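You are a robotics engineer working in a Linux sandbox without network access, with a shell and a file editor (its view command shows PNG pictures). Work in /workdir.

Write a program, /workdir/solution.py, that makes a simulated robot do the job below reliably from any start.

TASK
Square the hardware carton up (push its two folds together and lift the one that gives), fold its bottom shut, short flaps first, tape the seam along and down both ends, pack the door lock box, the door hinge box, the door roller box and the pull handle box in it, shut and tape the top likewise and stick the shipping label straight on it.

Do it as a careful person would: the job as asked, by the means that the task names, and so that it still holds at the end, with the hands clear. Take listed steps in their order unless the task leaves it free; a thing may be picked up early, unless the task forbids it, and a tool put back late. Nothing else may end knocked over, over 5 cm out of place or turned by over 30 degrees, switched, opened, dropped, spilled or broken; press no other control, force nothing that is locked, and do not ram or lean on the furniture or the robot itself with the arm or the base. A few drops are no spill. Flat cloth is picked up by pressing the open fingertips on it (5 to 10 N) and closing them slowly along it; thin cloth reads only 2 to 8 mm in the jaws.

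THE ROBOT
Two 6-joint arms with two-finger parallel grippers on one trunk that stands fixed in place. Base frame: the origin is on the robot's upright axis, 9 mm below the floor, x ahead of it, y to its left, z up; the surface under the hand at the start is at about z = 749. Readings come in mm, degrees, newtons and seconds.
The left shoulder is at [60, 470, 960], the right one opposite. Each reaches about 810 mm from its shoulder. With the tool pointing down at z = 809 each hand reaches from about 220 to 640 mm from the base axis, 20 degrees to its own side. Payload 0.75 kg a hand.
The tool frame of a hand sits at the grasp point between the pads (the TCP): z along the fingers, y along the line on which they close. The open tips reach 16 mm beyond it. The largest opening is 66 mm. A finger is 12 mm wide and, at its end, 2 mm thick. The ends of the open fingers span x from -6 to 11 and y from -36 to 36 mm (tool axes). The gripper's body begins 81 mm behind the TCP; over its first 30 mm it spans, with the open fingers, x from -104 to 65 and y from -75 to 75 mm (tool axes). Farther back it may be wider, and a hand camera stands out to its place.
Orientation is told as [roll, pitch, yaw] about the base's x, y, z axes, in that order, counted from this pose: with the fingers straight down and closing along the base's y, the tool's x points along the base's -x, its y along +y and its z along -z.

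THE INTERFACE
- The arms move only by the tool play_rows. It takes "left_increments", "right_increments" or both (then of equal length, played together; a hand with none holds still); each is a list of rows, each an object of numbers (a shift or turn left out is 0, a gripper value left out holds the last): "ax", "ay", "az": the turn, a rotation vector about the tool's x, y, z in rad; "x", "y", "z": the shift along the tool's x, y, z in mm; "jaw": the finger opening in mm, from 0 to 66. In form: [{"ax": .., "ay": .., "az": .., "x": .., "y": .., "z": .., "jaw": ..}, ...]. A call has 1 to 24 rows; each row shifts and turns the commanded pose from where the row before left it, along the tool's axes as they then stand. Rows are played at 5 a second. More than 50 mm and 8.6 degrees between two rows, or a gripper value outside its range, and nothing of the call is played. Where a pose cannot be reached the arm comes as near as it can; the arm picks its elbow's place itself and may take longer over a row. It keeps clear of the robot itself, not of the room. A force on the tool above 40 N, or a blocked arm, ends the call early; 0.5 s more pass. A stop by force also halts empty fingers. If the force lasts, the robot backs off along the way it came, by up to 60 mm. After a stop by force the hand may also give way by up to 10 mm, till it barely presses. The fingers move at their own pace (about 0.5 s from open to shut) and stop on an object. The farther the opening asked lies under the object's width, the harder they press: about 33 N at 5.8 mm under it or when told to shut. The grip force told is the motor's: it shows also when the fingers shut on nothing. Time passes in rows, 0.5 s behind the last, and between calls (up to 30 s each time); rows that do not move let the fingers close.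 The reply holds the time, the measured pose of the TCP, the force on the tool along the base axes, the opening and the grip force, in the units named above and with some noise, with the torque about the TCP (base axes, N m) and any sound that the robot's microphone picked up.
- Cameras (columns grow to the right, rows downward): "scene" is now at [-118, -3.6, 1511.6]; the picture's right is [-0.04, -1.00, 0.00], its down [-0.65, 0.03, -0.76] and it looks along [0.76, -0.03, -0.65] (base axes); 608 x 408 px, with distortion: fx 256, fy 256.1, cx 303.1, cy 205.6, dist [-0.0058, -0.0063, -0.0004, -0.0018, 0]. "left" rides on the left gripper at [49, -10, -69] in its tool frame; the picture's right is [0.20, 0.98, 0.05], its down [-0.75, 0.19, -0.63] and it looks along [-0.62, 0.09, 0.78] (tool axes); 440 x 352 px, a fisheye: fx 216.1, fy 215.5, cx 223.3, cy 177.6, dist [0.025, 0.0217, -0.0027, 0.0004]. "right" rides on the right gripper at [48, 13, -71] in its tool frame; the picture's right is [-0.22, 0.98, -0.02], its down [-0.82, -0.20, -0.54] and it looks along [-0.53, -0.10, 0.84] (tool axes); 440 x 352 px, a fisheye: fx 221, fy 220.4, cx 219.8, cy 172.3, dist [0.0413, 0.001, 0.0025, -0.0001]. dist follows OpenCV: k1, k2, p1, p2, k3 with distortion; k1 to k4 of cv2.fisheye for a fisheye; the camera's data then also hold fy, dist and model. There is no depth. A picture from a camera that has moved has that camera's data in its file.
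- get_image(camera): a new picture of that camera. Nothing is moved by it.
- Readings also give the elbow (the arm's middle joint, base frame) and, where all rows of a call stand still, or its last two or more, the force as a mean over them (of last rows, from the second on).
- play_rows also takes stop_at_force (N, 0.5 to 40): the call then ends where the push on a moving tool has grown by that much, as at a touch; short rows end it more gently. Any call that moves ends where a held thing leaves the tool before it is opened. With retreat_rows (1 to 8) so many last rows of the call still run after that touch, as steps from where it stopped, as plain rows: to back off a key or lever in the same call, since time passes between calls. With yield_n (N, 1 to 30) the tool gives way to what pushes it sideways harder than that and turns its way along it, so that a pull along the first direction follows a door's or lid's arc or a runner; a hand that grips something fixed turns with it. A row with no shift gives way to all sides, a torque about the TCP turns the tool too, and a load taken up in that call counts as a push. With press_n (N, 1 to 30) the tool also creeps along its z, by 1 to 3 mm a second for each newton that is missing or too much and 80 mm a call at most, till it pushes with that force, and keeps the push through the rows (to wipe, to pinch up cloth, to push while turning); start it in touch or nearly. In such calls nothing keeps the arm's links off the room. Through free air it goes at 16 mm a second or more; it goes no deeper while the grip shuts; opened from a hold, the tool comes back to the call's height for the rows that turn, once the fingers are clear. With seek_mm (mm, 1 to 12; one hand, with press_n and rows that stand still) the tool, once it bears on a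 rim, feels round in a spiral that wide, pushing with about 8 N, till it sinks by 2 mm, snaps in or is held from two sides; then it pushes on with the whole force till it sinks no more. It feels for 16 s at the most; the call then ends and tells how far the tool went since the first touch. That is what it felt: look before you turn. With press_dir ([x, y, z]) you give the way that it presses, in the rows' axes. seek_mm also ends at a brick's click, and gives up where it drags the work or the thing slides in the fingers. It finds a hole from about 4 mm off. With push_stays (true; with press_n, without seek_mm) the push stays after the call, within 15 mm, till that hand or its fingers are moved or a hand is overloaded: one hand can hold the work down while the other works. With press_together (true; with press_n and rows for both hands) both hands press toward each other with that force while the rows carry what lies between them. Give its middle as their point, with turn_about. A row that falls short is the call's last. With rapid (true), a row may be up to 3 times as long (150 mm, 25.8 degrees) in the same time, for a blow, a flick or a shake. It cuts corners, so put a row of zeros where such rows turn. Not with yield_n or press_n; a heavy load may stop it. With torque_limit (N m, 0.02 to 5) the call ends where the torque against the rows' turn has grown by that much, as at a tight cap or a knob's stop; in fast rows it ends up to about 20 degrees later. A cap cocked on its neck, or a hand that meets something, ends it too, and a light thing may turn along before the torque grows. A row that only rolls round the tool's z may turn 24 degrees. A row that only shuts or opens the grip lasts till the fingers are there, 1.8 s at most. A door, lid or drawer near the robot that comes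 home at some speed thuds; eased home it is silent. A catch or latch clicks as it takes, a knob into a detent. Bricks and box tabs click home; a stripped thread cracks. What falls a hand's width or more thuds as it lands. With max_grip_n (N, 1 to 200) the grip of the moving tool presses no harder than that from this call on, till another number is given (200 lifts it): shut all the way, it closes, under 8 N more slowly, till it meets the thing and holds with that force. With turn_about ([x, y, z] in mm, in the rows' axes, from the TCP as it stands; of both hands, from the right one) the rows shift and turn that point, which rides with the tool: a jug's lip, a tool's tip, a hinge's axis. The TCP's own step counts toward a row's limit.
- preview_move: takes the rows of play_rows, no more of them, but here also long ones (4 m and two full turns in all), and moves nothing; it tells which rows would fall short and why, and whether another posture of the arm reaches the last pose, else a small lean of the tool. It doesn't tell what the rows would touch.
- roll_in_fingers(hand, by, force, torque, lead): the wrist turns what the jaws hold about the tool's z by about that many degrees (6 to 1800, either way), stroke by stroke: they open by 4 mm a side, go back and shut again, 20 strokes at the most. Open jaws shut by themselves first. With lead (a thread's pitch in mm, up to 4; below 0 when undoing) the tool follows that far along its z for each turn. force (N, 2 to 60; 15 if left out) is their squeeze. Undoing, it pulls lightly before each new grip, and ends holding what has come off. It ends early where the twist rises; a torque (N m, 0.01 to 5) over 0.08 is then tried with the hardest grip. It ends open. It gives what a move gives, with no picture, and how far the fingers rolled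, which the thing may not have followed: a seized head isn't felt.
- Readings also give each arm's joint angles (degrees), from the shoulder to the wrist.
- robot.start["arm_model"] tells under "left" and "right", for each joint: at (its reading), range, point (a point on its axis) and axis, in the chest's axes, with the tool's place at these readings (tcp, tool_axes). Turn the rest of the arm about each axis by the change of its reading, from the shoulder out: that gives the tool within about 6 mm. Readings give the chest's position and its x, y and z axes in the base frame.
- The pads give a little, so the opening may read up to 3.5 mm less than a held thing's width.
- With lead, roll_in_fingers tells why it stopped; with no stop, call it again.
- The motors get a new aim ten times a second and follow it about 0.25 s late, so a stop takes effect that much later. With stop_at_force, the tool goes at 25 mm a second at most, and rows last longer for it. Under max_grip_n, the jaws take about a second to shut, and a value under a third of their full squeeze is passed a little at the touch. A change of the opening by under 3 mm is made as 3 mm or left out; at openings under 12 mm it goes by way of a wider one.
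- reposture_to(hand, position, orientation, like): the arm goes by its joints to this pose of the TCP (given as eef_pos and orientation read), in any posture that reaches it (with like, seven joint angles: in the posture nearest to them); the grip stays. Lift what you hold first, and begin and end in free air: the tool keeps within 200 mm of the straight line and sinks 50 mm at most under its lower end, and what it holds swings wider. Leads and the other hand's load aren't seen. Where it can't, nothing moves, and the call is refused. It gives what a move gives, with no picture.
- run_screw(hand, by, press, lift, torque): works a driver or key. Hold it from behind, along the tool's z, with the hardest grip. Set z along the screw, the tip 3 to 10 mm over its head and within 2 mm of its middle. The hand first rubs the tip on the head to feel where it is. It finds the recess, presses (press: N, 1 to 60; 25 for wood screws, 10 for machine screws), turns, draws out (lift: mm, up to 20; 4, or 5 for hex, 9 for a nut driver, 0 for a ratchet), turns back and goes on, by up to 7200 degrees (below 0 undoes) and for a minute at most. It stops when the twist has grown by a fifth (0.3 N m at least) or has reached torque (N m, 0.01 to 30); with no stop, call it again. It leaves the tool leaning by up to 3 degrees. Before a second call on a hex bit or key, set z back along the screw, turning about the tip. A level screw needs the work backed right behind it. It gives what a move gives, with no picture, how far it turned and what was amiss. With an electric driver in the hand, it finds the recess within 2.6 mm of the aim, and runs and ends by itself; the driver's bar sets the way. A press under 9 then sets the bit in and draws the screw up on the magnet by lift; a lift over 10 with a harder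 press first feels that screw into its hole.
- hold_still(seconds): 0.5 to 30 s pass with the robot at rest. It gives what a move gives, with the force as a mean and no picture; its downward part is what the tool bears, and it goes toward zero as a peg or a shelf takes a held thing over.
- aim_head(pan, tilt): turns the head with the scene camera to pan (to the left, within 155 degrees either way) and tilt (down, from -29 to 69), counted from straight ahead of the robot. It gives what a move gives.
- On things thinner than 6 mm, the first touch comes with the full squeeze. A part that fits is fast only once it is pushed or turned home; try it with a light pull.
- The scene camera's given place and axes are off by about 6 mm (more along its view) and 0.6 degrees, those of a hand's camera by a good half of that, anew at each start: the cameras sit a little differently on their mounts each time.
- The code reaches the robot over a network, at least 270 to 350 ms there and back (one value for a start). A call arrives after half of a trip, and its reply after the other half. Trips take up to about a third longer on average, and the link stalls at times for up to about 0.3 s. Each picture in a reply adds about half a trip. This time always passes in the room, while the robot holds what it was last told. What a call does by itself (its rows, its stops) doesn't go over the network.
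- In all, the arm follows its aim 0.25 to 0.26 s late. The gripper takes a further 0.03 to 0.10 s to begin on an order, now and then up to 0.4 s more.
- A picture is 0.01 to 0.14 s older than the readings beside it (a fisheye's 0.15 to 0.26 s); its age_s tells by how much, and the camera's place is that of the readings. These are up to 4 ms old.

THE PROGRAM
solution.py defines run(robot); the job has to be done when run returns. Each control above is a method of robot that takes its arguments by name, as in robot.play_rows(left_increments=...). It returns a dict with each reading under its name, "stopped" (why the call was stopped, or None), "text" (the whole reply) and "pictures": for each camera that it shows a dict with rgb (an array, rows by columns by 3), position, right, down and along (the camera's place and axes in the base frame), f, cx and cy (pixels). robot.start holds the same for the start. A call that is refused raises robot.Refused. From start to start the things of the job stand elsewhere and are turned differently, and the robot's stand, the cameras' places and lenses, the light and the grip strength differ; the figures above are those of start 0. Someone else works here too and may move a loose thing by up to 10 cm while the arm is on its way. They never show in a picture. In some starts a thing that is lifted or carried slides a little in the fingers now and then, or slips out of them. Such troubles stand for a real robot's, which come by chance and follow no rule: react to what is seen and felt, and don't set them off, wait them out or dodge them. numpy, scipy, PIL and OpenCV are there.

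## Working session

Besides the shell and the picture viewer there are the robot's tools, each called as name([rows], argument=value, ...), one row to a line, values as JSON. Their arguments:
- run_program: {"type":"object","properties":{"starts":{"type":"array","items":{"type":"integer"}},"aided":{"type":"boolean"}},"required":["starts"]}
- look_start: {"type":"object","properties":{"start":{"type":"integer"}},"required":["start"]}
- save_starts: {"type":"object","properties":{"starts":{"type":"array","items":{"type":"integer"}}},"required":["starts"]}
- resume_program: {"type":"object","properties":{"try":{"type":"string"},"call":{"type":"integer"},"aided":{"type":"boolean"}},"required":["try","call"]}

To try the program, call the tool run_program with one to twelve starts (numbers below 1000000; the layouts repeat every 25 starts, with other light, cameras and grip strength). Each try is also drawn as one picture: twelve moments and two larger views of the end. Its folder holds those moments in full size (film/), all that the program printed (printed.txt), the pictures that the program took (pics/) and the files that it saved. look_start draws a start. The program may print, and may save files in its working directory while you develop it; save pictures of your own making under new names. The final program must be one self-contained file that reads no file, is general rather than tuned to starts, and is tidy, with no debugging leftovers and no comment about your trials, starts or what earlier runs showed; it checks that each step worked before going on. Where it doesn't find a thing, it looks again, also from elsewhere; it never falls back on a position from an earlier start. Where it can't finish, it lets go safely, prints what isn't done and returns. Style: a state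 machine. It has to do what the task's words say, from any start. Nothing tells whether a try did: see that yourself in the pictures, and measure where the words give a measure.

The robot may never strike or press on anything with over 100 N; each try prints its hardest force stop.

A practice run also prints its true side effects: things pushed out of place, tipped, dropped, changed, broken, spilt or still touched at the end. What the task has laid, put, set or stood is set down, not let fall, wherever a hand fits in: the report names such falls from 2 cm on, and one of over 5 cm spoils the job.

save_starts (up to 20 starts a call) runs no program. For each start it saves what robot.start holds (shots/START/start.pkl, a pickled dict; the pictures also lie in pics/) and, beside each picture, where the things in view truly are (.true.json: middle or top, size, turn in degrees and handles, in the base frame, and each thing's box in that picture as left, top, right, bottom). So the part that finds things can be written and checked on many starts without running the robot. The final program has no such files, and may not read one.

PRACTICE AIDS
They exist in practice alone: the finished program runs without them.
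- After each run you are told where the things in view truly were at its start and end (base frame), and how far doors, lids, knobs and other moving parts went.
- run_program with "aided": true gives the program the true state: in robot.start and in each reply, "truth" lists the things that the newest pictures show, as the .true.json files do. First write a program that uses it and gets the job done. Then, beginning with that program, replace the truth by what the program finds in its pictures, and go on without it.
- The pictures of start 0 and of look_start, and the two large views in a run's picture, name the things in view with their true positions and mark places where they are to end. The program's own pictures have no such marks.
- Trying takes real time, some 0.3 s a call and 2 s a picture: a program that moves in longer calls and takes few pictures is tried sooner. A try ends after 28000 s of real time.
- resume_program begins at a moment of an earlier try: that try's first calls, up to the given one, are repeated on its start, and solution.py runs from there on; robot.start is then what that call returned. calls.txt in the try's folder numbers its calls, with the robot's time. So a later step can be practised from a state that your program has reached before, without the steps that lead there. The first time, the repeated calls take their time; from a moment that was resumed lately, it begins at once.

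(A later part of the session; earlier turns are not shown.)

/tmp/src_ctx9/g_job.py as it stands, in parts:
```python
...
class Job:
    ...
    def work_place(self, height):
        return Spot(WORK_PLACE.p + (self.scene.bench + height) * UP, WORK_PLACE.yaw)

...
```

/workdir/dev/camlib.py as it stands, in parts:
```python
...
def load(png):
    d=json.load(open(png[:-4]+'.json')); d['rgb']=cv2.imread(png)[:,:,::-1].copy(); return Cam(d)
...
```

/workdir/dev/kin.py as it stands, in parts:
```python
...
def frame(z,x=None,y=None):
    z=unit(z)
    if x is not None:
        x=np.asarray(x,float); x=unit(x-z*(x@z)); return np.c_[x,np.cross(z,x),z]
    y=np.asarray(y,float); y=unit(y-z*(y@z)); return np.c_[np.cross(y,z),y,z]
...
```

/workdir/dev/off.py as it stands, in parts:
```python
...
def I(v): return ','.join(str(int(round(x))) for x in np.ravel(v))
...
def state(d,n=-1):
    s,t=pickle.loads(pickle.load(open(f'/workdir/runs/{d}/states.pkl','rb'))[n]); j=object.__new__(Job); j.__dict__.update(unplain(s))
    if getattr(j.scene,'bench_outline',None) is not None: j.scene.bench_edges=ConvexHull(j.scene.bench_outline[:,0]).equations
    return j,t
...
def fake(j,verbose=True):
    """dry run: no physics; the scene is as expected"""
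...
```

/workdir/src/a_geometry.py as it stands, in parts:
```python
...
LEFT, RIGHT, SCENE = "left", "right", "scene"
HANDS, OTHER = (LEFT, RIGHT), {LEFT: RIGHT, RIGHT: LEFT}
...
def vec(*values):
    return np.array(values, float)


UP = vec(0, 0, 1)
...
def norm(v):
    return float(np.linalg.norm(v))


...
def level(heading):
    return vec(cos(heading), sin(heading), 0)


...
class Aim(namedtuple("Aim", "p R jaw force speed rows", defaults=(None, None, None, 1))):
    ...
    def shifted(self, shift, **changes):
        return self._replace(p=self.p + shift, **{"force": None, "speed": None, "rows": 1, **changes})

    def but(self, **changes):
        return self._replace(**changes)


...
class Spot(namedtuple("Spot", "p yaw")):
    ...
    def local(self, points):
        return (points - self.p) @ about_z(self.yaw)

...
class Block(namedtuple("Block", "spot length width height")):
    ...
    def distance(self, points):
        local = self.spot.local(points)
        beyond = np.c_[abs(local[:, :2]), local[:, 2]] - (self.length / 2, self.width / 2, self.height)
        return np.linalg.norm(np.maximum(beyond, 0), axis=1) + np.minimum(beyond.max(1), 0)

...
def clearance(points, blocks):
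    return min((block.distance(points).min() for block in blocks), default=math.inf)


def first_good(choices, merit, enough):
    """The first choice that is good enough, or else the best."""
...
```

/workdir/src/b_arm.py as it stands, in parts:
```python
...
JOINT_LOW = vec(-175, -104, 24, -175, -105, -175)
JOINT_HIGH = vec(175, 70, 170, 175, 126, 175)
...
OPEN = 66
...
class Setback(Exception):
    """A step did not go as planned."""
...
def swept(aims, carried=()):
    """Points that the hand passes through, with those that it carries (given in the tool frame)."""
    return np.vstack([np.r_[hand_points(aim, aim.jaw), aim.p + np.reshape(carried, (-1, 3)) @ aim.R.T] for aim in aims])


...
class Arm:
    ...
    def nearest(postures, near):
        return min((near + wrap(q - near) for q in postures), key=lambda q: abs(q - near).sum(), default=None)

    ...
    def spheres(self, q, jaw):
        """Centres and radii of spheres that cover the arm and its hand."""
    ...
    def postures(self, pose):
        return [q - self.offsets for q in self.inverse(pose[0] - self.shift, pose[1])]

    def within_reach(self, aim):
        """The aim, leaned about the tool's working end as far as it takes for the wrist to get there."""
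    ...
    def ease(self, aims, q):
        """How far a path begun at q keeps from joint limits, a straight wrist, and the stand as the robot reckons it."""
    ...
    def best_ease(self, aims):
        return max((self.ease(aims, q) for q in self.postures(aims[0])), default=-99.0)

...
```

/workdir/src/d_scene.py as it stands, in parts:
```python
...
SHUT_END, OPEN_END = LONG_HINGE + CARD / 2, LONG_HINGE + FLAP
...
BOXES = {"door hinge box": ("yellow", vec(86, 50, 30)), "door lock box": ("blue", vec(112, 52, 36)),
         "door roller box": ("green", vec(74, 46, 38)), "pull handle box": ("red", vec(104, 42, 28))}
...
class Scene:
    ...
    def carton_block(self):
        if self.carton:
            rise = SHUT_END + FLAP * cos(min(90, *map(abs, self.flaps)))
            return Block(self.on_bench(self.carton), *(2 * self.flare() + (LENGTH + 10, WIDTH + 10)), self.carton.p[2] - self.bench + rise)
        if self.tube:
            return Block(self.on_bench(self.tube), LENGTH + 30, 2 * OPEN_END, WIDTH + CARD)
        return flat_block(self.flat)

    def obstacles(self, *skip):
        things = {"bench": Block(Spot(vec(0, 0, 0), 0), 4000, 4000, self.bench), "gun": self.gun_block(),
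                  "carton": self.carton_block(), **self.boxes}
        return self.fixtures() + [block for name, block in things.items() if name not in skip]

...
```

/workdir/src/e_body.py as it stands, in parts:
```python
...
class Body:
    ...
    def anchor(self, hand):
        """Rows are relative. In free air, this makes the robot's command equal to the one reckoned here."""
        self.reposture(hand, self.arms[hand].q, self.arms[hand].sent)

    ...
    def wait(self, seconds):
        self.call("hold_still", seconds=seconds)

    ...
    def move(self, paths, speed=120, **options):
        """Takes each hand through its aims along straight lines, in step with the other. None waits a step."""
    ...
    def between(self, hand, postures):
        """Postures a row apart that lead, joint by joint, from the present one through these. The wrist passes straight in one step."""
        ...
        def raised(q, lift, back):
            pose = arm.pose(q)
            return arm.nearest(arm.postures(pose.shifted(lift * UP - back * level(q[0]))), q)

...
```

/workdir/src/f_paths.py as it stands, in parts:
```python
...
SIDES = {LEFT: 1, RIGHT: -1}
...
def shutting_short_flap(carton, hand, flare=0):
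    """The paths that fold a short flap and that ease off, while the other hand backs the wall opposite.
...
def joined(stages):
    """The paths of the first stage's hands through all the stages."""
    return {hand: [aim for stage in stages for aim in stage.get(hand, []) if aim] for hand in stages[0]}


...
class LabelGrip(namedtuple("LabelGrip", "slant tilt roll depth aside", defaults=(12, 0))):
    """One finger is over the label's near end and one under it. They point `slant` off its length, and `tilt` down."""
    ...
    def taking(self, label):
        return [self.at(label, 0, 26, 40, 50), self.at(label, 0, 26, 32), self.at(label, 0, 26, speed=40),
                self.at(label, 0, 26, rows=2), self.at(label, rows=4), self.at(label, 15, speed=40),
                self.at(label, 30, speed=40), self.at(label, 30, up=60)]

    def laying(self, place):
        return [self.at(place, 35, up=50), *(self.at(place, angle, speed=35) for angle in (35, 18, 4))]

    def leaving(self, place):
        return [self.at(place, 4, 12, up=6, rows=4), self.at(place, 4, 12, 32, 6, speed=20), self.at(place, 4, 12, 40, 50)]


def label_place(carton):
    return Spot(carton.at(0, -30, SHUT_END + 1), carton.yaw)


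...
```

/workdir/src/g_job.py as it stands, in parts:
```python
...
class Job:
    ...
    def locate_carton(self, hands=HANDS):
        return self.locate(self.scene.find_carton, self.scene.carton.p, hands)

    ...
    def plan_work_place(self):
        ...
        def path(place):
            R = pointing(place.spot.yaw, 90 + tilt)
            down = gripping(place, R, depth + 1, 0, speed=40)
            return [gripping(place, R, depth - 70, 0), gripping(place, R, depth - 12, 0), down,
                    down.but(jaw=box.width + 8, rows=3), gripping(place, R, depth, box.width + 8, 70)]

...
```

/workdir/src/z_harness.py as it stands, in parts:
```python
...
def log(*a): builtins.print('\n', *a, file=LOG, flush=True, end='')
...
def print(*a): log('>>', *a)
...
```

```bash
cd /workdir && grep "^9 " /tmp/d1 | cut -c330-; cat > /tmp/a.py <<'E'
exec(open('/workdir/dev/off.py').read())
j,t=state('121_start59',49); s=j.scene; j.plan_work_place(); label=s.label; print(label,j.work_place, s.gun); s.carton=j.work_place.raised(SHUT_END); s.flaps=[90]*4; place=label_place(s.carton)
blocks=[b for b in s.obstacles("carton",*BOXES) if b.distance(label.p[None])>5]; A=j.body.arms[RIGHT]
for roll in (90,-90):
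  for tilt in (30,38,46,54,62):
    print(roll,tilt,end=': ')
    for slant in (-25,-10,5,20,35,50,65):
        g=LabelGrip(slant,tilt,roll); P=g.taking(label); Q=g.laying(place)+g.leaving(place)
        print(f"{slant}:{clearance(swept(P),blocks):.0f}/{A.best_ease(P):.0f}|{clearance(swept(Q),blocks):.0f}/{A.best_ease(Q):.0f}",end='  ')
    print()
g=LabelGrip(20,46,-90)
for a in g.taking(label): print(A.postures(a))
E
python3 /tmp/a.py
```

```text
, 'Not done: stick on the label'] 17s
Spot(p=array([ 373.8, -277.1,  809.8]), yaw=np.float64(-15.45)) Spot(p=array([352. ,  10. , 734.2]), yaw=-32) Spot(p=array([ 562.5, -489.5,  763.2]), yaw=np.float64(8.98))
90 30: -25:-11/-10|-2/-99  -10:-27/-27|-2/-99  5:-35/-34|-10/-9  20:-35/-31|-15/-13  35:-33/-27|-18/-16  50:-22/-15|-28/-27  65:-24/-16|-36/-32  
90 38: -25:-10/-10|13/-99  -10:-15/-14|9/-99  5:-17/-16|6/8  20:-25/-24|-0/2  35:-24/-21|-10/-8  50:-23/-16|-17/-15  65:-23/-3|-26/-24  
90 46: -25:1/3|29/-99  -10:-10/-9|26/-99  5:-14/-13|23/15  20:-16/-13|16/12  35:-20/-19|4/6  50:-16/-15|-11/-8  65:-21/0|-23/-20  
90 54: -25:8/8|44/-99  -10:6/7|43/-99  5:2/4|40/14  20:-6/-4|31/22  35:-8/-4|18/14  50:-9/-2|-3/4  65:-18/1|-20/-18  
90 62: -25:23/24|58/-99  -10:21/20|60/-99  5:18/16|52/17  20:9/7|45/28  35:-5/-3|29/23  50:-7/-2|-1/9  65:-18/3|-22/-21  
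-90 30: -25:-11/-10|-2/-99  -10:-27/-27|-2/-99  5:-35/-34|-10/-9  20:-35/-31|-15/-13  35:-33/-27|-18/-16  50:-22/-15|-28/-27  65:-15/-16|-36/-32  
-90 38: -25:-10/-10|13/-99  -10:-15/-14|9/-99  5:-17/-16|6/8  20:-25/-24|-0/2  35:-24/-21|-10/-8  50:-23/-16|-17/-15  65:-5/-3|-26/-24  
-90 46: -25:1/3|29/-99  -10:-10/-9|26/-99  5:-14/-13|23/18  20:-16/-13|16/12  35:-20/-19|4/6  50:-16/-15|-11/-8  65:-7/0|-23/-20  
-90 54: -25:8/7|44/-99  -10:6/7|43/-99  5:2/4|40/22  20:-6/-4|31/22  35:-8/-4|18/14  50:-9/-2|1/4  65:-6/1|-13/-9  
-90 62: -25:23/24|58/-99  -10:21/20|60/-99  5:18/15|52/25  20:9/6|45/36  35:-5/-0|32/23  50:-7/-1|13/17  65:-4/4|-8/-3  
[array([ 66.4,  -4.9, 154.8, -91.6,  36.9,  67.9]), array([  66.4,   -4.9,  154.8,   88.4,  -37.6, -112.1])]
[array([  64.2,   10.5,  155. , -112.9,   39.9,   92.5]), array([ 64.2,  10.5, 155. ,  67.1, -40.6, -87.5])]
[array([  56.3,   11.9,  151.5, -119.4,   37.2,   91.1]), array([ 56.3,  11.9, 151.5,  60.6, -37.9, -88.9])]
[array([  56.3,   11.9,  151.5, -119.4,   37.2,   91.1]), array([ 56.3,  11.9, 151.5,  60.6, -37.9, -88.9])]
[array([  56.3,   11.9,  151.5, -119.4,   37.2,   91.1]), array([ 56.3,  11.9, 151.5,  60.6, -37.9, -88.9])]
[array([  55.4,    4.7,  151.1, -111. ,   33.4,   79.7]), array([  55.4,    4.7,  151.1,   69. ,  -34.1, -100.3])]
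[array([  52.7,   -1.2,  149.7, -102.9,   29.9,   67.3]), array([  52.7,   -1.2,  149.7,   77.1,  -30.6, -112.7])]
[array([ 52.7, -14. , 145.6, -73.5,  29.9,  33.5]), array([  52.7,  -14. ,  145.6,  106.5,  -30.5, -146.5])]
```

```bash
cd /workdir && ./ed g <<'E'
for tilt in (22, 30, 38, 46) for slant in (35, 50, 20, 65) for roll in (90, -90)]
=>
for tilt in (30, 38, 46, 54) for slant in (35, 20, 50, 5) for roll in (90, -90)]
====
grip.laying(place) + grip.leaving(place))), 8)
=>
grip.laying(place) + grip.leaving(place))), 6)
E
./mk
```

```text
(no output)
```

run_program(starts=[57,59,63,65,21,22], aided=true)

```text
start 57: the program ran to its end; ended at 965 s after 414 calls; force stops 0; side effects: none; picture: runs/124_start57/film.png
truly, at the start (base frame, mm): door lock box middle [693.0, 240.0, 769.0], turned 177.0 degrees; hardware carton inside top [354.0, 15.0, 828.0], turned -87.0 degrees; door hinge box middle [576.0, 241.0, 765.0], turned 81.0 degrees; door roller box middle [345.0, 280.0, 770.0], turned -104.0 degrees; pull handle box middle [482.0, 303.0, 764.0], turned 116.0 degrees; shipping label middle [639.0, -331.0, 825.0], turned -88.0 degrees; hardware carton back wall middle [406.0, -132.0, 760.0], turned to 178.0 degrees (shut 90.0, open 0.0); hardware carton back bottom flap middle [317.0, -136.0, 760.0], turned to 0.0 degrees (shut 90.0, open 0.0); hardware carton back top flap middle [494.0, -128.0, 760.0], turned to 0.0 degrees (shut 90.0, open 0.0); hardware carton front bottom flap middle [310.0, 13.0, 751.0], turned to 0.0 degrees (shut 90.0, open 0.0); hardware carton left wall middle [397.0, 48.0, 758.0], turned to 2.0 degrees (shut 90.0, open 0.0); hardware carton front top flap middle [487.0, 22.0, 751.0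], turned to 0.0 degrees (shut 90.0, open 0.0); hardware carton left bottom flap middle [312.0, 44.0, 758.0], turned to 0.0 degrees (shut 90.0, open 0.0); hardware carton left top flap middle [482.0, 52.0, 758.0], turned to 0.0 degrees (shut 90.0, open 0.0); label feeder middle [665.0, -330.0, 787.0], turned -88.0 degrees; red tape gun middle [588.0, -495.0, 779.0], turned 12.0 degrees
truly, at the end (base frame, mm): hardware carton middle [319.0, -70.0, 802.0], turned 148.0 degrees; shipping label middle [336.0, -31.0, 854.0], turned -121.0 degrees; red tape gun middle [597.0, -495.0, 779.0], turned 11.0 degrees; label feeder middle [666.0, -330.0, 787.0], turned -88.0 degrees; hardware carton front top flap middle [340.0, -37.0, 852.0], turned to 90.2 degrees (shut 90.0, open 0.0); hardware carton back wall middle [398.0, 62.0, 802.0], turned to 91.5 degrees (shut 90.0, open 0.0); hardware carton left top flap middle [416.0, -41.0, 849.0], turned to 89.9 degrees (shut 90.0, open 0.0); hardware carton right top flap middle [301.0, 34.0, 849.0], turned to 89.9 degrees (shut 90.0, open 0.0); hardware carton back top flap middle [378.0, 30.0, 852.0], turned to 90.2 degrees (shut 90.0, open 0.0); hardware carton left wall middle [449.0, -60.0, 802.0], turned to 88.5 degrees (shut 90.0, open 0.0); hardware carton right wall middle [268.0, 53.0, 802.0], turned to 88.5 degrees (shut 90.0, open 0.0)
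truly, parts that move: hardware carton back wall turns from 90 (shut) to 0 (open) degrees: 178 at the start, 45 to 178 on the way, 91.5 at the end; hardware carton back bottom flap turns from 90 (shut) to 0 (open) degrees: 0 at the start, -1.4 to 90.3 on the way, 90 at the end; hardware carton back top flap turns from 90 (shut) to 0 (open) degrees: 0 at the start, -48.9 to 90.3 on the way, 90.2 at the end; hardware carton front bottom flap turns from 90 (shut) to 0 (open) degrees: 0 at the start, -1.4 to 90.3 on the way, 90 at the end; hardware carton left wall turns from 90 (shut) to 0 (open) degrees: 2 at the start, 2 to 135 on the way, 88.5 at the end; hardware carton front top flap turns from 90 (shut) to 0 (open) degrees: 0 at the start, -51 to 90.3 on the way, 90.2 at the end; hardware carton left bottom flap turns from 90 (shut) to 0 (open) degrees: 0 at the start, 0 to 104.3 on the way, 89.7 at the end; hardware carton left top flap turns from 90 (shut) to 0 (open) degrees: 0 at the start, 0 to 143.1 on the way, 89.9 at the end

start 59: the program ran to its end; ended at 1166 s after 491 calls; force stops 0; side effects: none; picture: runs/124_start59/film.png
truly, at the start (base frame, mm): hardware carton middle [482.0, 33.0, 735.0], turned -101.0 degrees; door lock box middle [600.0, 368.0, 752.0], turned -75.0 degrees; hardware carton inside top [438.0, 41.0, 811.0], turned -101.0 degrees; door hinge box middle [379.0, 249.0, 749.0], turned -155.0 degrees; door roller box middle [252.0, 121.0, 753.0], turned 102.0 degrees; pull handle box middle [374.0, 407.0, 748.0], turned -94.0 degrees; shipping label middle [374.0, -277.0, 808.0], turned -106.0 degrees; hardware carton back bottom flap middle [365.0, -97.0, 744.0], turned to 0.0 degrees (shut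 90.0, open 0.0); hardware carton back wall middle [452.0, -114.0, 744.0], turned to 178.0 degrees (shut 90.0, open 0.0); hardware carton front bottom flap middle [394.0, 50.0, 735.0], turned to 0.0 degrees (shut 90.0, open 0.0); hardware carton left bottom flap middle [404.0, 79.0, 741.0], turned to 0.0 degrees (shut 90.0, open 0.0); hardware carton left wall middle [487.0, 62.0, 741.0], turned to 2.0 degrees (shut 90.0, open 0.0); label feeder middle [399.0, -284.0, 770.0], turned -106.0 degrees; hardware carton back top flap middle [539.0, -132.0, 744.0], turned to 0.0 degrees (shut 90.0, open 0.0); hardware carton front top flap middle [569.0, 15.0, 735.0], turned to 0.0 degrees (shut 90.0, open 0.0); hardware carton left top flap middle [571.0, 46.0, 741.0], turned to 0.0 degrees (shut 90.0, open 0.0)
truly, at the end (base frame, mm): hardware carton middle [320.0, -54.0, 785.0], turned 150.0 degrees; hardware carton inside top [358.0, 12.0, 741.0], turned 150.0 degrees; shipping label middle [337.0, -6.0, 838.0], turned -120.0 degrees; red tape gun middle [424.0, -462.0, 762.0], turned 8.0 degrees; label feeder middle [399.0, -285.0, 770.0], turned -106.0 degrees; hardware carton back wall middle [391.0, 82.0, 785.0], turned to 92.3 degrees (shut 90.0, open 0.0); hardware carton back top flap middle [372.0, 49.0, 836.0], turned to 90.2 degrees (shut 90.0, open 0.0); hardware carton right top flap middle [297.0, 49.0, 832.0], turned to 90.0 degrees (shut 90.0, open 0.0); hardware carton right wall middle [263.0, 67.0, 785.0], turned to 87.7 degrees (shut 90.0, open 0.0); hardware carton front top flap middle [339.0, -21.0, 836.0], turned to 90.3 degrees (shut 90.0, open 0.0)
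truly, parts that move: hardware carton back bottom flap turns from 90 (shut) to 0 (open) degrees: 0 at the start, -0.1 to 90.3 on the way, 90 at the end; hardware carton back wall turns from 90 (shut) to 0 (open) degrees: 178 at the start, 45 to 178 on the way, 92.3 at the end; hardware carton front bottom flap turns from 90 (shut) to 0 (open) degrees: 0 at the start, 0 to 90.3 on the way, 90 at the end; hardware carton left bottom flap turns from 90 (shut) to 0 (open) degrees: 0 at the start, 0 to 101.5 on the way, 89.7 at the end; hardware carton left wall turns from 90 (shut) to 0 (open) degrees: 2 at the start, 2 to 135 on the way, 87.6 at the end; hardware carton back top flap turns from 90 (shut) to 0 (open) degrees: 0 at the start, -49.2 to 90.3 on the way, 90.2 at the end; hardware carton front top flap turns from 90 (shut) to 0 (open) degrees: 0 at the start, -53.5 to 90.3 on the way, 90.3 at the end; hardware carton left top flap turns from 90 (shut) to 0 (open) degrees: 0 at the start, -37.1 to 146.1 on the way, 90 at the end

start 63: the program ran to its end; ended at 1070 s after 462 calls; force stops 0; side effects: none; picture: runs/124_start63/film.png
truly, at the start (base frame, mm): door lock box middle [640.0, 269.0, 767.0], turned -22.0 degrees; hardware carton inside top [412.0, 33.0, 828.0], turned -99.0 degrees; door hinge box middle [646.0, 86.0, 764.0], turned -88.0 degrees; door roller box middle [470.0, 232.0, 768.0], turned -98.0 degrees; pull handle box middle [317.0, 213.0, 763.0], turned 124.0 degrees; shipping label middle [586.0, -340.0, 824.0], turned -86.0 degrees; hardware carton back bottom flap middle [345.0, -108.0, 760.0], turned to 0.0 degrees (shut 90.0, open 0.0); hardware carton back wall middle [432.0, -122.0, 760.0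], turned to 178.0 degrees (shut 90.0, open 0.0); hardware carton front bottom flap middle [369.0, 40.0, 751.0], turned to 0.0 degrees (shut 90.0, open 0.0); hardware carton left bottom flap middle [378.0, 69.0, 758.0], turned to 0.0 degrees (shut 90.0, open 0.0); hardware carton left wall middle [461.0, 55.0, 758.0], turned to 2.0 degrees (shut 90.0, open 0.0); hardware carton back top flap middle [520.0, -137.0, 760.0], turned to 0.0 degrees (shut 90.0, open 0.0); hardware carton front top flap middle [544.0, 11.0, 751.0], turned to 0.0 degrees (shut 90.0, open 0.0); hardware carton left top flap middle [545.0, 41.0, 758.0], turned to 0.0 degrees (shut 90.0, open 0.0); label feeder middle [612.0, -338.0, 787.0], turned -86.0 degrees
truly, at the end (base frame, mm): hardware carton middle [337.0, -63.0, 802.0], turned 146.0 degrees; hardware carton inside top [379.0, 0.0, 757.0], turned 146.0 degrees; shipping label middle [358.0, -23.0, 854.0], turned -123.0 degrees; red tape gun middle [498.0, -495.0, 778.0], turned -51.0 degrees; label feeder middle [612.0, -338.0, 787.0], turned -86.0 degrees; hardware carton right top flap middle [321.0, 41.0, 848.0], turned to 89.9 degrees (shut 90.0, open 0.0); hardware carton back wall middle [418.0, 67.0, 802.0], turned to 92.0 degrees (shut 90.0, open 0.0); hardware carton right wall middle [288.0, 61.0, 802.0], turned to 88.0 degrees (shut 90.0, open 0.0); hardware carton back top flap middle [396.0, 35.0, 852.0], turned to 90.2 degrees (shut 90.0, open 0.0); hardware carton front top flap middle [358.0, -32.0, 852.0], turned to 90.3 degrees (shut 90.0, open 0.0); hardware carton left top flap middle [434.0, -37.0, 848.0], turned to 90.0 degrees (shut 90.0, open 0.0)
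truly, parts that move: hardware carton back bottom flap turns from 90 (shut) to 0 (open) degrees: 0 at the start, -1.4 to 90.3 on the way, 90.2 at the end; hardware carton back wall turns from 90 (shut) to 0 (open) degrees: 178 at the start, 45 to 178 on the way, 92 at the end; hardware carton front bottom flap turns from 90 (shut) to 0 (open) degrees: 0 at the start, -2.7 to 90.3 on the way, 90.2 at the end; hardware carton left bottom flap turns from 90 (shut) to 0 (open) degrees: 0 at the start, 0 to 104.8 on the way, 89.7 at the end; hardware carton left wall turns from 90 (shut) to 0 (open) degrees: 2 at the start, 2 to 135 on the way, 88 at the end; hardware carton back top flap turns from 90 (shut) to 0 (open) degrees: 0 at the start, -50.3 to 90.3 on the way, 90.2 at the end; hardware carton front top flap turns from 90 (shut) to 0 (open) degrees: 0 at the start, -53.3 to 90.3 on the way, 90.3 at the end; hardware carton left top flap turns from 90 (shut) to 0 (open) degrees: 0 at the start, 0 to 144.1 on the way, 90 at the end

start 65: the program ran to its end; ended at 1007 s after 445 calls; force stops 2, the hardest at 40 N; side effects: none; picture: runs/124_start65/film.png
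truly, at the start (base frame, mm): hardware carton middle [409.0, -17.0, 742.0], turned -93.0 degrees; door lock box middle [533.0, 214.0, 758.0], turned -46.0 degrees; hardware carton inside top [365.0, -15.0, 818.0], turned -93.0 degrees; door hinge box middle [650.0, -85.0, 755.0], turned -104.0 degrees; door roller box middle [548.0, 345.0, 759.0], turned -171.0 degrees; pull handle box middle [418.0, 341.0, 754.0], turned 86.0 degrees; shipping label middle [640.0, -219.0, 815.0], turned -99.0 degrees; hardware carton left wall middle [411.0, 13.0, 748.0], turned to 2.0 degrees (shut 90.0, open 0.0); hardware carton left bottom flap middle [326.0, 17.0, 748.0], turned to 0.0 degrees (shut 90.0, open 0.0); hardware carton left top flap middle [495.0, 9.0, 748.0], turned to 0.0 degrees (shut 90.0, open 0.0); hardware carton front bottom flap middle [321.0, -13.0, 742.0], turned to 0.0 degrees (shut 90.0, open 0.0); red tape gun middle [554.0, -475.0, 769.0], turned 82.0 degrees; hardware carton front top flap middle [498.0, -21.0, 742.0], turned to 0.0 degrees (shut 90.0, open 0.0)
truly, at the end (base frame, mm): hardware carton middle [351.0, -95.0, 792.0], turned 154.0 degrees; hardware carton inside top [384.0, -25.0, 748.0], turned 154.0 degrees; shipping label middle [368.0, -52.0, 845.0], turned -115.0 degrees; red tape gun middle [556.0, -459.0, 769.0], turned 79.0 degrees; hardware carton front top flap middle [367.0, -60.0, 843.0], turned to 90.3 degrees (shut 90.0, open 0.0); hardware carton left top flap middle [445.0, -55.0, 839.0], turned to 90.0 degrees (shut 90.0, open 0.0); hardware carton left wall middle [480.0, -71.0, 792.0], turned to 89.4 degrees (shut 90.0, open 0.0)
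truly, parts that move: hardware carton left wall turns from 90 (shut) to 0 (open) degrees: 2 at the start, 2 to 135 on the way, 89.4 at the end; hardware carton left bottom flap turns from 90 (shut) to 0 (open) degrees: 0 at the start, 0 to 105.3 on the way, 89.7 at the end; hardware carton left top flap turns from 90 (shut) to 0 (open) degrees: 0 at the start, 0 to 141 on the way, 90 at the end; hardware carton front bottom flap turns from 90 (shut) to 0 (open) degrees: 0 at the start, 0 to 90.3 on the way, 90.2 at the end; hardware carton front top flap turns from 90 (shut) to 0 (open) degrees: 0 at the start, -51 to 90.3 on the way, 90.3 at the end; hardware carton right wall turns from 90 (shut) to 0 (open) degrees: 2 at the start, 2 to 135 on the way, 89.4 at the end; hardware carton right bottom flap turns from 90 (shut) to 0 (open) degrees: -0 at the start, -0 to 144.4 on the way, 89.7 at the end; hardware carton back wall turns from 90 (shut) to 0 (open) degrees: 178 at the start, 45 to 178 on the way, 90.6 at the end

start 21: the program ran to its end; ended at 1080 s after 457 calls; force stops 1, the hardest at 40 N; side effects: none; picture: runs/124_start21/film.png
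truly, at the start (base frame, mm): hardware carton middle [322.0, 56.0, 737.0], turned -93.0 degrees; door lock box middle [631.0, 263.0, 754.0], turned 12.0 degrees; hardware carton inside top [277.0, 58.0, 814.0], turned -93.0 degrees; door hinge box middle [413.0, 372.0, 751.0], turned 152.0 degrees; door roller box middle [596.0, 14.0, 755.0], turned 44.0 degrees; pull handle box middle [278.0, 240.0, 750.0], turned -94.0 degrees; shipping label middle [525.0, -313.0, 810.0], turned -106.0 degrees; hardware carton left top flap middle [408.0, 82.0, 743.0], turned to 0.0 degrees (shut 90.0, open 0.0); hardware carton left wall middle [323.0, 86.0, 743.0], turned to 2.0 degrees (shut 90.0, open 0.0); hardware carton front top flap middle [410.0, 52.0, 737.0], turned to 0.0 degrees (shut 90.0, open 0.0); hardware carton left bottom flap middle [238.0, 90.0, 743.0], turned to 0.0 degrees (shut 90.0, open 0.0); hardware carton back wall middle [314.0, -94.0, 746.0], turned to 178.0 degrees (shut 90.0, open 0.0); hardware carton back bottom flap middle [225.0, -89.0, 746.0], turned to 0.0 degrees (shut 90.0, open 0.0); hardware carton front bottom flap middle [233.0, 60.0, 737.0], turned to 0.0 degrees (shut 90.0, open 0.0); hardware carton back top flap middle [403.0, -98.0, 746.0], turned to 0.0 degrees (shut 90.0, open 0.0)
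truly, at the end (base frame, mm): hardware carton middle [362.0, -82.0, 788.0], turned 153.0 degrees; hardware carton inside top [397.0, -13.0, 743.0], turned 153.0 degrees; shipping label middle [384.0, -39.0, 840.0], turned -116.0 degrees; red tape gun middle [382.0, -512.0, 764.0], turned -3.0 degrees; label feeder middle [550.0, -320.0, 773.0], turned -106.0 degrees; hardware carton front top flap middle [379.0, -48.0, 838.0], turned to 90.3 degrees (shut 90.0, open 0.0); hardware carton back wall middle [427.0, 58.0, 788.0], turned to 92.0 degrees (shut 90.0, open 0.0); hardware carton left top flap middle [455.0, -44.0, 834.0], turned to 90.0 degrees (shut 90.0, open 0.0); hardware carton right top flap middle [333.0, 20.0, 834.0], turned to 90.0 degrees (shut 90.0, open 0.0)
truly, parts that move: hardware carton left top flap turns from 90 (shut) to 0 (open) degrees: 0 at the start, 0 to 143.9 on the way, 90 at the end; hardware carton left wall turns from 90 (shut) to 0 (open) degrees: 2 at the start, 2 to 135 on the way, 88 at the end; hardware carton front top flap turns from 90 (shut) to 0 (open) degrees: 0 at the start, -51.9 to 90.3 on the way, 90.3 at the end; hardware carton left bottom flap turns from 90 (shut) to 0 (open) degrees: 0 at the start, 0 to 107.2 on the way, 89.7 at the end; hardware carton back wall turns from 90 (shut) to 0 (open) degrees: 178 at the start, 45 to 178 on the way, 92 at the end; hardware carton back bottom flap turns from 90 (shut) to 0 (open) degrees: 0 at the start, -0.8 to 90.3 on the way, 90.2 at the end; hardware carton front bottom flap turns from 90 (shut) to 0 (open) degrees: 0 at the start, 0 to 90.3 on the way, 90 at the end; hardware carton back top flap turns from 90 (shut) to 0 (open) degrees: 0 at the start,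 -50.3 to 90.3 on the way, 90.2 at the end

start 22: the program ran to its end; ended at 1109 s after 469 calls; force stops 0; side effects: none; picture: runs/124_start22/film.png
truly, at the start (base frame, mm): door lock box middle [597.0, 30.0, 763.0], turned -99.0 degrees; hardware carton inside top [371.0, 85.0, 823.0], turned -112.0 degrees; door hinge box middle [463.0, 272.0, 760.0], turned -91.0 degrees; door roller box middle [360.0, 269.0, 765.0], turned -92.0 degrees; pull handle box middle [287.0, 254.0, 759.0], turned -95.0 degrees; shipping label middle [492.0, -264.0, 820.0], turned -90.0 degrees; hardware carton back wall middle [355.0, -70.0, 755.0], turned to 178.0 degrees (shut 90.0, open 0.0); hardware carton back bottom flap middle [273.0, -36.0, 755.0], turned to 0.0 degrees (shut 90.0, open 0.0); hardware carton back top flap middle [437.0, -104.0, 755.0], turned to 0.0 degrees (shut 90.0, open 0.0); hardware carton front bottom flap middle [330.0, 102.0, 746.0], turned to 0.0 degrees (shut 90.0, open 0.0); hardware carton left bottom flap middle [345.0, 129.0, 753.0], turned to 0.0 degrees (shut 90.0, open 0.0); hardware carton left wall middle [423.0, 96.0, 753.0], turned to 2.0 degrees (shut 90.0, open 0.0); hardware carton front top flap middle [494.0, 35.0, 746.0], turned to 0.0 degrees (shut 90.0, open 0.0); hardware carton left top flap middle [502.0, 64.0, 753.0], turned to 0.0 degrees (shut 90.0, open 0.0); label feeder middle [518.0, -264.0, 782.0], turned -90.0 degrees; leaflet middle [750.0, -80.0, 877.0], turned -91.0 degrees
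truly, at the end (base frame, mm): hardware carton middle [355.0, -82.0, 797.0], turned 150.0 degrees; shipping label middle [376.0, -42.0, 849.0], turned -119.0 degrees; red tape gun middle [444.0, -499.0, 773.0], turned -45.0 degrees; label feeder middle [518.0, -264.0, 782.0], turned -90.0 degrees; hardware carton front top flap middle [375.0, -49.0, 847.0], turned to 90.3 degrees (shut 90.0, open 0.0); hardware carton left top flap middle [450.0, -50.0, 844.0], turned to 90.0 degrees (shut 90.0, open 0.0); hardware carton back wall middle [428.0, 53.0, 797.0], turned to 92.3 degrees (shut 90.0, open 0.0); hardware carton right top flap middle [333.0, 21.0, 844.0], turned to 89.9 degrees (shut 90.0, open 0.0); hardware carton left wall middle [484.0, -68.0, 797.0], turned to 87.7 degrees (shut 90.0, open 0.0)
truly, parts that move: hardware carton back wall turns from 90 (shut) to 0 (open) degrees: 178 at the start, 45 to 178 on the way, 92.3 at the end; hardware carton back bottom flap turns from 90 (shut) to 0 (open) degrees: 0 at the start, -0.8 to 90.3 on the way, 90.2 at the end; hardware carton back top flap turns from 90 (shut) to 0 (open) degrees: 0 at the start, -47.9 to 90.3 on the way, 90.2 at the end; hardware carton front bottom flap turns from 90 (shut) to 0 (open) degrees: 0 at the start, 0 to 90.3 on the way, 90 at the end; hardware carton left bottom flap turns from 90 (shut) to 0 (open) degrees: 0 at the start, 0 to 101.8 on the way, 89.7 at the end; hardware carton left wall turns from 90 (shut) to 0 (open) degrees: 2 at the start, 2 to 135 on the way, 87.7 at the end; hardware carton front top flap turns from 90 (shut) to 0 (open) degrees: 0 at the start, -50.9 to 90.3 on the way, 90.3 at the end; hardware carton left top flap turns from 90 (shut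) to 0 (open) degrees: 0 at the start, 0 to 144.3 on the way, 90 at the end
```

```bash
cd /workdir && ./ov 124
```

```text
-- 124_start21: fold_long_flaps: stopped in row 5 (left hand): the force on the tool passed its limit at 40 N (the readings are from after the stop); t|The label is 0.4 degrees off the seam's line.|The job is done.|== end t=1080 cpu=49 mb=296|
-- 124_start22: make_room: stopped in row 12 (left hand): the held thing left the tool; the commanded pose is now the measured one|pack: stopped in row 6 (left hand): the held thing left the tool; the commanded pose is now the measured one|The label is 0.2 degrees off the seam's line.|The job is done.|== end t=1108 cpu=77 mb=300|
-- 124_start57: fold_short_flaps: stopped in row 4 (right hand): the held thing left the tool; the commanded pose is now the measured one|The label is 0.0 degrees off the seam's line.|The job is done.|== end t=964 cpu=42 mb=281|
-- 124_start59: make_room: the door hinge box is not between the fingers|fold_short_flaps: stopped in row 24 (right hand): the held thing left the tool; the commanded pose is now the measured one|smooth_label: stopped in row 4 (right hand): the arm was blocked (hand on the other arm); the commanded pose is now the measured one|smooth_label: reposture_to was refused: it found no way there; nothing moved|The label is 0.1 degrees off the seam's line.|The job is done.|== end t=1166 cpu=57 mb=304|
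-- 124_start63: fold_short_flaps: stopped in row 24 (right hand): the held thing left the tool; the commanded pose is now the measured one|The label is 0.0 degrees off the seam's line.|The job is done.|== end t=1070 cpu=49 mb=303|
-- 124_start65: fold_short_flaps: stopped in row 24 (right hand): the held thing left the tool; the commanded pose is now the measured one|smooth_label: stopped in row 3 (right hand): the force on the tool passed its limit at 40 N (the readings are from after the stop) (han|      2  smooth_label: stopped in row 4 (left hand): the arm was blocked (hand on the other arm); the commanded pose is now the measured one|smooth_label: left hand out of reach, approached as far as the arm can: row 3 (row 3: the arm would meet the other arm; short by 6.0 mm|smooth_label: stopped in row 6 (right hand): the force on the tool passed its limit at 40 N (the readings are from after the stop) (han|Not done: stick on the label|== end t=1007 cpu=49 mb=286|
```

```bash
cd /workdir && cat > sb <<'E'
#!/bin/bash
# sb RUN pattern before after width
grep -m${6:-1} -B${3:-4} -A${4:-0} ">> Setback in $2" runs/$1/log.txt | grep -v ">> Setback" | sed 's/  */ /g; s/; the commanded pose is now the measured one//; s/<<heard: /<</g' | cut -c1-${5:-230}
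E
chmod +x sb; echo 65; ./sb 124_start65 smooth 8 14; echo 59; ./sb 124_start59 smooth 6 8; echo 21; ./sb 124_start21 fold_long 8 3; echo 22; ./sb 124_start22 make_room 4 2;  ./sb 124_start22 pack 4 2; echo 63; ./sb 124_start63 fold_short 3 6; echo 57; ./sb 124_start57 fold_short 3 2; grep -n "lt=-" runs/124_start59/log.txt | cut -c1-250
```

```text
65
 #418 |l 400,-66,842
 #419 |r 324,-33,855 [shipping 369,-52,851 y-115 t0]
 #420 |r 293,-22,858 [shipping 368,-52,846 y-115 t0]
 #421 |r 284,-19,899 e-2,0,-2
 #422 |l 402,-67,880 e0,1,-3
 == smooth_label @422 t=967
 #423 |l 360,56,1057 e33,12,16 f21,-15,11 |r 299,86,1069 e-64,39,-40 f-13,34,-11 g62.8
 #424 |l 356,61,1056 e39,-12,51 dq13 |r 297,91,1072 e-48,2,-141 dq47 STOP stopped in row 3 (right hand): the force on the tool passed its limit at 40 N (the readings are from after the
 == smooth_label @426 t=975
 #427 |l 352,62,1057 e34,-10,52 dq11 |r 288,94,1077 e-13,-27,-145 dq35 STOP stopped in row 4 (left hand): the arm was blocked (hand on the other arm); the commanded pose is now the measu
 == smooth_label @429 t=979
 #430 |l 349,64,1056 e31,-9,50 dq10 |r 280,94,1073 e-17,-1,-208 dq26 STOP stopped in row 4 (left hand): the arm was blocked (hand on the other arm); the commanded pose is now the measu
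 == smooth_label @432 t=982
 #433 |l 348,68,1044 e31,-5,39 dq8 |r 269,96,1082 e-26,-26,-149 dq34 <<left hand out of reach, approached as far as the arm can: row 3 (row 3: the arm would meet the other arm; short by 6.0 mm and 2.0 degrees)>>
 == smooth_label @435 t=986
 #436 |l 324,64,1021 e7,-10,16 |r 232,76,1070 e-38,41,-161 dq28 STOP stopped in row 6 (right hand): the force on the tool passed its limit at 40 N (the readings are from after the
 #437 |l 325,62,1027 e1,-2,6
 #438 |l 317,76,1071 e1,-1,13
59
 #460 |r 262,17,853 f-1,-12,2 [shipping 333,-10,838 y-116 t0]
 #461 |r 254,19,894 e1,0,-3
 #462 |l 366,-31,878
 == smooth_label @462 t=1095
 #463 |l 348,49,1067 e37,15,46 f6,14,15 |r 308,46,1156 e8,2,-47 f-2,5,-12
 #464 |l 338,49,1089 e53,-58,85 dq21 |r 290,51,1174 e15,8,-53 dq14 STOP stopped in row 4 (right hand): the arm was blocked (hand on the other arm); the commanded pose is now the meas
 == smooth_label @466 t=1105
 #467 |l 284,113,1000 |r 292,55,1172 e-1,2,-4
 #469 |l 284,114,1000
 #470 |l 278,124,1038
 #471 |l 271,133,1117
 #472 |l 245,175,1140
 == smooth_label @474 t=1118
21
 #332 |l 436,106,908
 #333 |l 443,108,908
 #334 |l 427,69,895 e2,0,-6 f11,-7,-4 bt=3
 #335 |l 433,87,909 e0,0,-5
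 #336 |l 397,89,936 e0,-2,-3
 #337 |l 372,-2,889 e-4,-4,-6 bt=51
 #338 |l 370,-16,842 e4,4,1 f-16,19,28 bt=90
 #339 |l 370,-17,844 e5,2,3 |r 398,-51,846 e7,55,-67 dq19 STOP stopped in row 5 (left hand): the force on the tool passed its limit at 40 N (the readings are from after the 
 #340 |l 370,-17,849 e0,0,5 bt=85 ft=84
 #341 |l 374,-18,883 e3,-1,9 bt=58
 #342 |l 373,10,943 e0,-1,8 bt=49
22
 #50 |l 464,273,830 (sl27) {box 0,1 2°}
 #53 |l 463,274,759 g52.1
 #54 |l 462,273,828 g52.1 [hinge 463,271,829 y-91 t0]
 #55 |l 436,389,830 STOP stopped in row 12 (left hand): the held thing left the tool [hinge 436,385,760 y2 t0]
 #56 |l 438,390,833 e2,0,3
 #57 |l 441,389,869 e4,-1,9
 == pack @285 t=647
 #286 |l 578,364,840 e3,5,2 (sl121) {box 0,3 1°}
 #289 |l 577,365,768 e3,6,0 g54.2 [lock 577,356,764 y-91 t0]
 #290 |l 577,362,839 e3,3,1 STOP stopped in row 6 (left hand): the held thing left the tool [lock 572,358,763 y-89 t0]
 #291 |l 580,362,847 e3,0,8
 #292 |l 583,361,883 e5,-1,14
63
 #333 |l 262,74,916 |r 502,-58,910 e3,-2,3
 #334 |l 256,64,914 |r 502,-58,910 e3,-2,3 (slr145) {carton -3,3 1° s0 3,-30,-1,-24}
 #338 |l 277,54,846 e3,0,-1 |r 464,-36,822 e4,-2,2 STOP stopped in row 24 (right hand): the held thing left the tool lt=144
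 #339 |l 276,52,848
 #340 |l 276,48,883 e0,-5,6 rt=3
 #341 |l 259,62,954 e0,-2,7
 #342 |l 250,103,1007 e0,-3,7
 #344 |r 464,-33,828 e0,2,6 lt=122
 #345 |r 464,-38,874 e2,3,12 lt=86
57
 #282 |l 209,82,915 |r 512,-78,910 e3,-3,1 (slr121) {carton -6,-1 1° s0 -26,-24,0,-26}
 #286 |l 260,49,850 e3,-1,1 |r 442,-39,831 e-3,0,-3 f-9,-8,4 lt=112
 #287 |l 258,48,850 |r 447,-41,824 e3,-3,4 STOP stopped in row 4 (right hand): the held thing left the tool lt=143
 #288 |l 258,47,851
 #289 |l 257,45,887 e-1,-2,7
197: #314 |l 247,78,899 |r 487,-42,899 e-2,2,8 f-16,-7,6  C 369,14,785 y154 w87   lt=-37  [lock 360,60,759 y-25 t0]  [roller 324,-2,792 y154 t0]  [handle 358,60,793 y-25 t0]  [hinge 328,-2,756 y155 t0]  (slr125)  {carton -1,1 1° s0 -6,-29,-32,-24}
198: #318 |l 274,62,832 e5,-1,1 |r 457,-1,818 e-4,7,10 f-5,-4,10  C 389,16,785 y157 w87   lt=-26  [lock 379,61,759 y-23 t0]  [hinge 349,-2,756 y157 t0]  [roller 345,-2,792 y157 t0]  [handle 376,61,793 y-22 t0]
199: #319 |l 274,62,832 e5,-1,1 |r 467,-6,811 e4,3,9   lt=-35
200: #321 |l 246,74,899 |r 448,-2,933 f-14,-8,1  C 395,14,785 y157 w87   lt=-21  [lock 384,59,759 y-22 t0]  [hinge 355,-4,756 y158 t0]  [roller 351,-4,792 y157 t0]  [handle 381,60,793 y-22 t0]
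```

```bash
cd /workdir && ./ed e <<'E'
                raise Setback(stopped)
=>
                raise (Slip if "left the tool" in stopped else Setback)(stopped)
====
    def route(self, hand, aims, blocks, carried):
...
                   {hand: aims[0].jaw for hand, aims in paths.items()})
=>
    def posture_for(self, hand, aims):
        """The posture at the first aim that suits the aims after it."""
        arm = self.arms[hand]
        aims = [arm.within_reach(aim) for aim in aims]
        goal = max(arm.postures(aims[0]), default=None, key=lambda q: min(arm.ease(aims, q), 9) - abs(q - arm.q).max() / 45)
        if goal is None or arm.ease(aims, goal) < -12:
            raise Setback(f"the {hand} hand cannot work at {np.round(aims[0].p)}")
        return goal

    def from_other_arm(self, hand, centres, radii):
        other = self.arms[OTHER[hand]]
        other_centres, other_radii = other.spheres(other.q, other.jaw)
        return ((cdist(other_centres, centres) - radii).T - other_radii).min()

    def route(self, hand, goal, jaw, blocks, carried):
        """A clear way to a posture, which is slower where it is narrow."""
        arm = self.arms[hand]

        def room(q):
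            """From the things on the bench, and from the other arm."""
            points = swept([arm.pose(q).but(jaw=jaw)], carried)
            return vec(clearance(points, blocks), min(self.from_other_arm(hand, points, 0), self.from_other_arm(hand, *arm.spheres(q, jaw))))

        ends = [(arm.pose(q).p, room(q) - 3) for q in (arm.q, goal)]

        def spare_room(q):
            """Less room will do near the ends of the way, if they have less."""
            needed = np.min([there + 0.2 * norm(arm.pose(q).p - end) for end, there in ends], axis=0)
            return (room(q) - np.minimum(needed, 20)).min()

        def raised(q, lift, back):
            pose = arm.pose(q)
            lift += (max(end[2] for end, _ in ends) - pose.p[2]) / 2
            return arm.nearest(arm.postures(pose.shifted(lift * UP - back * level(q[0]))), q)

        def way_by(stops):
            way = self.between(hand, [np.clip(q, JOINT_LOW, JOINT_HIGH) for q in stops if q is not None] + [goal])
            return [q for a, b in zip([arm.q, *way], way)
                    for q in np.linspace(a, b, 2 + sum(room((a + b) / 2).min() < narrow for narrow in (50, 25)))[1:]]

        detours = ([raised(q, lift, back) for q in (arm.q, goal) if lift] for lift, back in
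                   ((0, 0), (50, 10), (100, 30), (60, 100), (170, 60), (150, 150), (60, 200), (250, 120)))
        way = first_good(map(way_by, detours), lambda way: min(map(spare_room, way)), 0)
        if min(map(spare_room, way)) < -25:
            raise Setback(f"the {hand} hand has no clear way to {np.round(arm.pose(goal).p)}")
        return way

    def travel(self, paths, blocks, carried=()):
        """Takes one hand after the other through free air to the beginning of its path. `carried` are points in the tool frame."""
        goals = {hand: self.posture_for(hand, aims) for hand, aims in paths.items()}
        for hand in sorted(paths, key=lambda hand: -self.from_other_arm(hand, *self.arms[hand].spheres(goals[hand], OPEN))):
            jaw = paths[hand][0].jaw
            self.swing({hand: self.route(hand, goals[hand], max(self.arms[hand].jaw, jaw or 0), blocks, carried)}, jaw)
====
    def swing(self, ways, jaws):
=>
    def swing(self, ways, jaw):
====
np.zeros(6), jaws[hand]) for q
=>
np.zeros(6), jaw) for q
E
./ed b <<'E'
def hand_points(pose, jaw=OPEN):
=>
class Slip(Setback):
    """Something has slid out of the fingers."""


def hand_points(pose, jaw=OPEN):
E
./ed g <<'E'
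for hand, side in SIDES.items()}, dict.fromkeys(HANDS, 0))
=>
for hand, side in SIDES.items()}, 0)
====
        body.move(fold, 50)
        body.wait(8 if hand == RIGHT else 1)
        body.move(ease, 80)
        return "fold_short_flaps" if hand == RIGHT else "fold_long_flaps"
=>
        with contextlib.suppress(Slip):     # a flap that is pinched right down slides in the fingers
            body.move(fold, 50)
        body.wait(8 if hand == RIGHT else 1)
        body.move(ease, 80)
        if hand == LEFT:
            return "fold_long_flaps"
        for hand in HANDS:
            body.anchor(hand)
        return "fold_short_flaps"
E
cat > /tmp/a.py <<'E'
exec(open('/workdir/dev/off.py').read())
S=pickle.load(open('/workdir/runs/124_start59/states.pkl','rb')); n=max(k for k in S if k<314)
j,t=state('124_start59',n); fake(j,False); s=j.scene; j.locate_carton(); c=s.carton; print(s.flaps,s.carton_block())
P=joined(shutting_short_flap(c,RIGHT)); b=j.body; A=b.arms[RIGHT]
for q in b.route(RIGHT,b.posture_for(RIGHT,P[RIGHT]),66,s.obstacles(),()): p=A.pose(q); print(I(c.local(p.p+16*p.R[:,2])),end=' ')
E
python3 /tmp/a.py; python3 - <<'E'
import re,glob,collections,math
M=collections.defaultdict(list)
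for f in glob.glob('/workdir/runs/12[14]*/log.txt'):
    st=None; m={}
    for l in open(f):
        if '== ' in l: st=l.split()[1]
        for h,a in re.findall(r'\|([lr])[^|]*? f(-?\d+,-?\d+,-?\d+)',l): m[st,h]=max(m.get((st,h),0),round(math.hypot(*map(int,a.split(',')))))
    for k,v in m.items(): M[k].append(v)
print()
for k,v in M.items():
    if max(v)>27: print(k,sorted(v))
E
```

```text
[np.float64(5.16), np.float64(-28.72), np.float64(3.000000000000001), np.float64(-22.119999999999997)] Block(spot=Spot(p=array([357.9,   9.5, 733.8]), yaw=np.float64(-30.680000000000003)), length=np.float64(223.6), width=np.float64(236.64050679264938), height=np.float64(180.49584464134756))
-4,-175,201 -4,-181,226 2,-161,223 8,-141,220 14,-121,216 21,-100,212 30,-79,208 41,-59,205 54,-41,202 70,-24,199 78,-16,198 88,-9,197 97,-3,196 108,2,195 119,6,194 130,10,193 131,11,184 132,13,174 133,14,164 134,15,155 134,16,145 135,17,135 135,17,125 136,18,115 136,18,105 
('fold_long_flaps', 'l') [27, 28, 30, 30, 30, 31, 32, 32, 37]
('tape', 'l') [28, 29, 29, 30, 31, 31, 33, 33, 33]
('smooth_label', 'l') [17, 19, 21, 22, 22, 22, 23, 23, 28]
('smooth_label', 'r') [12, 12, 12, 13, 13, 13, 14, 38]
```

```bash
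cd /workdir && python3 - <<'E'
import re,glob,collections,math
for f in sorted(glob.glob('/workdir/runs/124*/log.txt')):
    st=None; o=f.split('/')[-2][-2:]+': '
    for l in open(f):
        if '== ' in l: st=l.split()[1]
        if st in('fold_long_flaps','tape'):
          for e,a in re.findall(r'\|l [-\d,]+( e[-\d,]+)? f(-?\d+,-?\d+,-?\d+)',l):
            if math.hypot(*map(int,a.split(',')))>27: o+=f"{st[0]}{l.split()[0]}{e} f{a}; "
    print(o)
E
./rg 124_start63 345 395 210 | grep -A60 "fold_long" | head -42
```

```text
21: f#338 e4,4,1 f-16,19,28; f#366 e5,5,1 f-16,20,26; f#367 e5,4,1 f-10,16,28; t#385 e6,4,1 f-12,14,27; t#386 e6,4,1 f-10,14,26; t#389 f-6,9,25; 
22: t#400 e5,3,-1 f-13,17,25; t#401 e7,3,-1 f-9,14,22; 
57: f#328 e11,7,-1 f-10,18,24; f#329 e11,6,-1 f-6,15,25; t#347 e11,6,0 f-14,16,25; t#348 e11,6,0 f-7,14,25; 
59: f#184 e6,4,0 f-9,14,22; f#386 e3,3,-1 f-10,14,25; f#387 e4,3,-1 f-10,15,27; t#406 e5,2,-1 f-11,11,26; t#407 e5,2,-1 f-7,10,26; 
63: f#380 e5,4,-1 f-8,13,23; t#396 e5,3,-1 f-11,14,22; 
65: f#350 e7,5,0 f-10,17,23; f#351 e7,4,0 f-9,14,23; t#368 e8,4,0 f-12,14,25; 
== fold_long_flaps @360 t=796
#361 |r 271,-147,978 (sr154) {carton -2,1 1° s0 85,-30,85,-25}
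#364 |r 300,-119,924
#365 |r 318,-83,914 C 370,-3,802 y150 w88 ft=-5 [roller 328,-20,804 y-30 t5]
#366 |r 310,-97,929
#367 |r 347,-107,952
#368 |r 380,-17,912 e2,3,3 ft=41
#369 |l 253,64,966 |r 395,-5,856 e4,-3,1 f-2,-5,22 ft=90 lt=90
#370 |r 377,-42,856 e2,-2,1 f-3,-5,24
#371 |l 274,140,978 (sl156) {carton 0,0 0° s0 86,91,88,-26}
#374 |l 440,115,927 e4,3,3
#375 |l 417,76,914 bt=3
#376 |l 425,93,926
#377 |l 389,100,952
#378 |l 357,10,904 e-2,-2,-4 bt=47
#379 |l 352,-3,854 e5,4,-1 f-9,11,20 bt=90
#380 |l 352,-3,854 e5,4,-1 f-8,13,23 |r 366,-95,926
#381 |r 276,-146,978 (sr158) {carton 1,0 1° s0 85,93,87,94}
== take_gun @383 t=865
#384 |r 460,-472,866 (sr160) {gun 2,2 0°}
#387 |r 462,-472,848
#388 |r 460,-473,766 g22.0
#389 |r 509,-532,909 e0,2,-3 f-14,2,-4 g22.0 [tape 543,-549,883 y-53 t53]
#390 |r 509,-532,910 f-11,4,-5 g21.7
#391 |r 511,-532,949 e3,2,-3 g21.7 G142,33,131 a47 z811
== tape @391 t=885
#392 |r 474,-46,1095 e-2,5,5 g21.7 G140,34,133 a46 R143,16,110 (sr162) {hold 143,33,131 a48}
#395 |r 509,-67,993 e3,2,2 g21.7 G141,33,132 a47 R145,4,6
```

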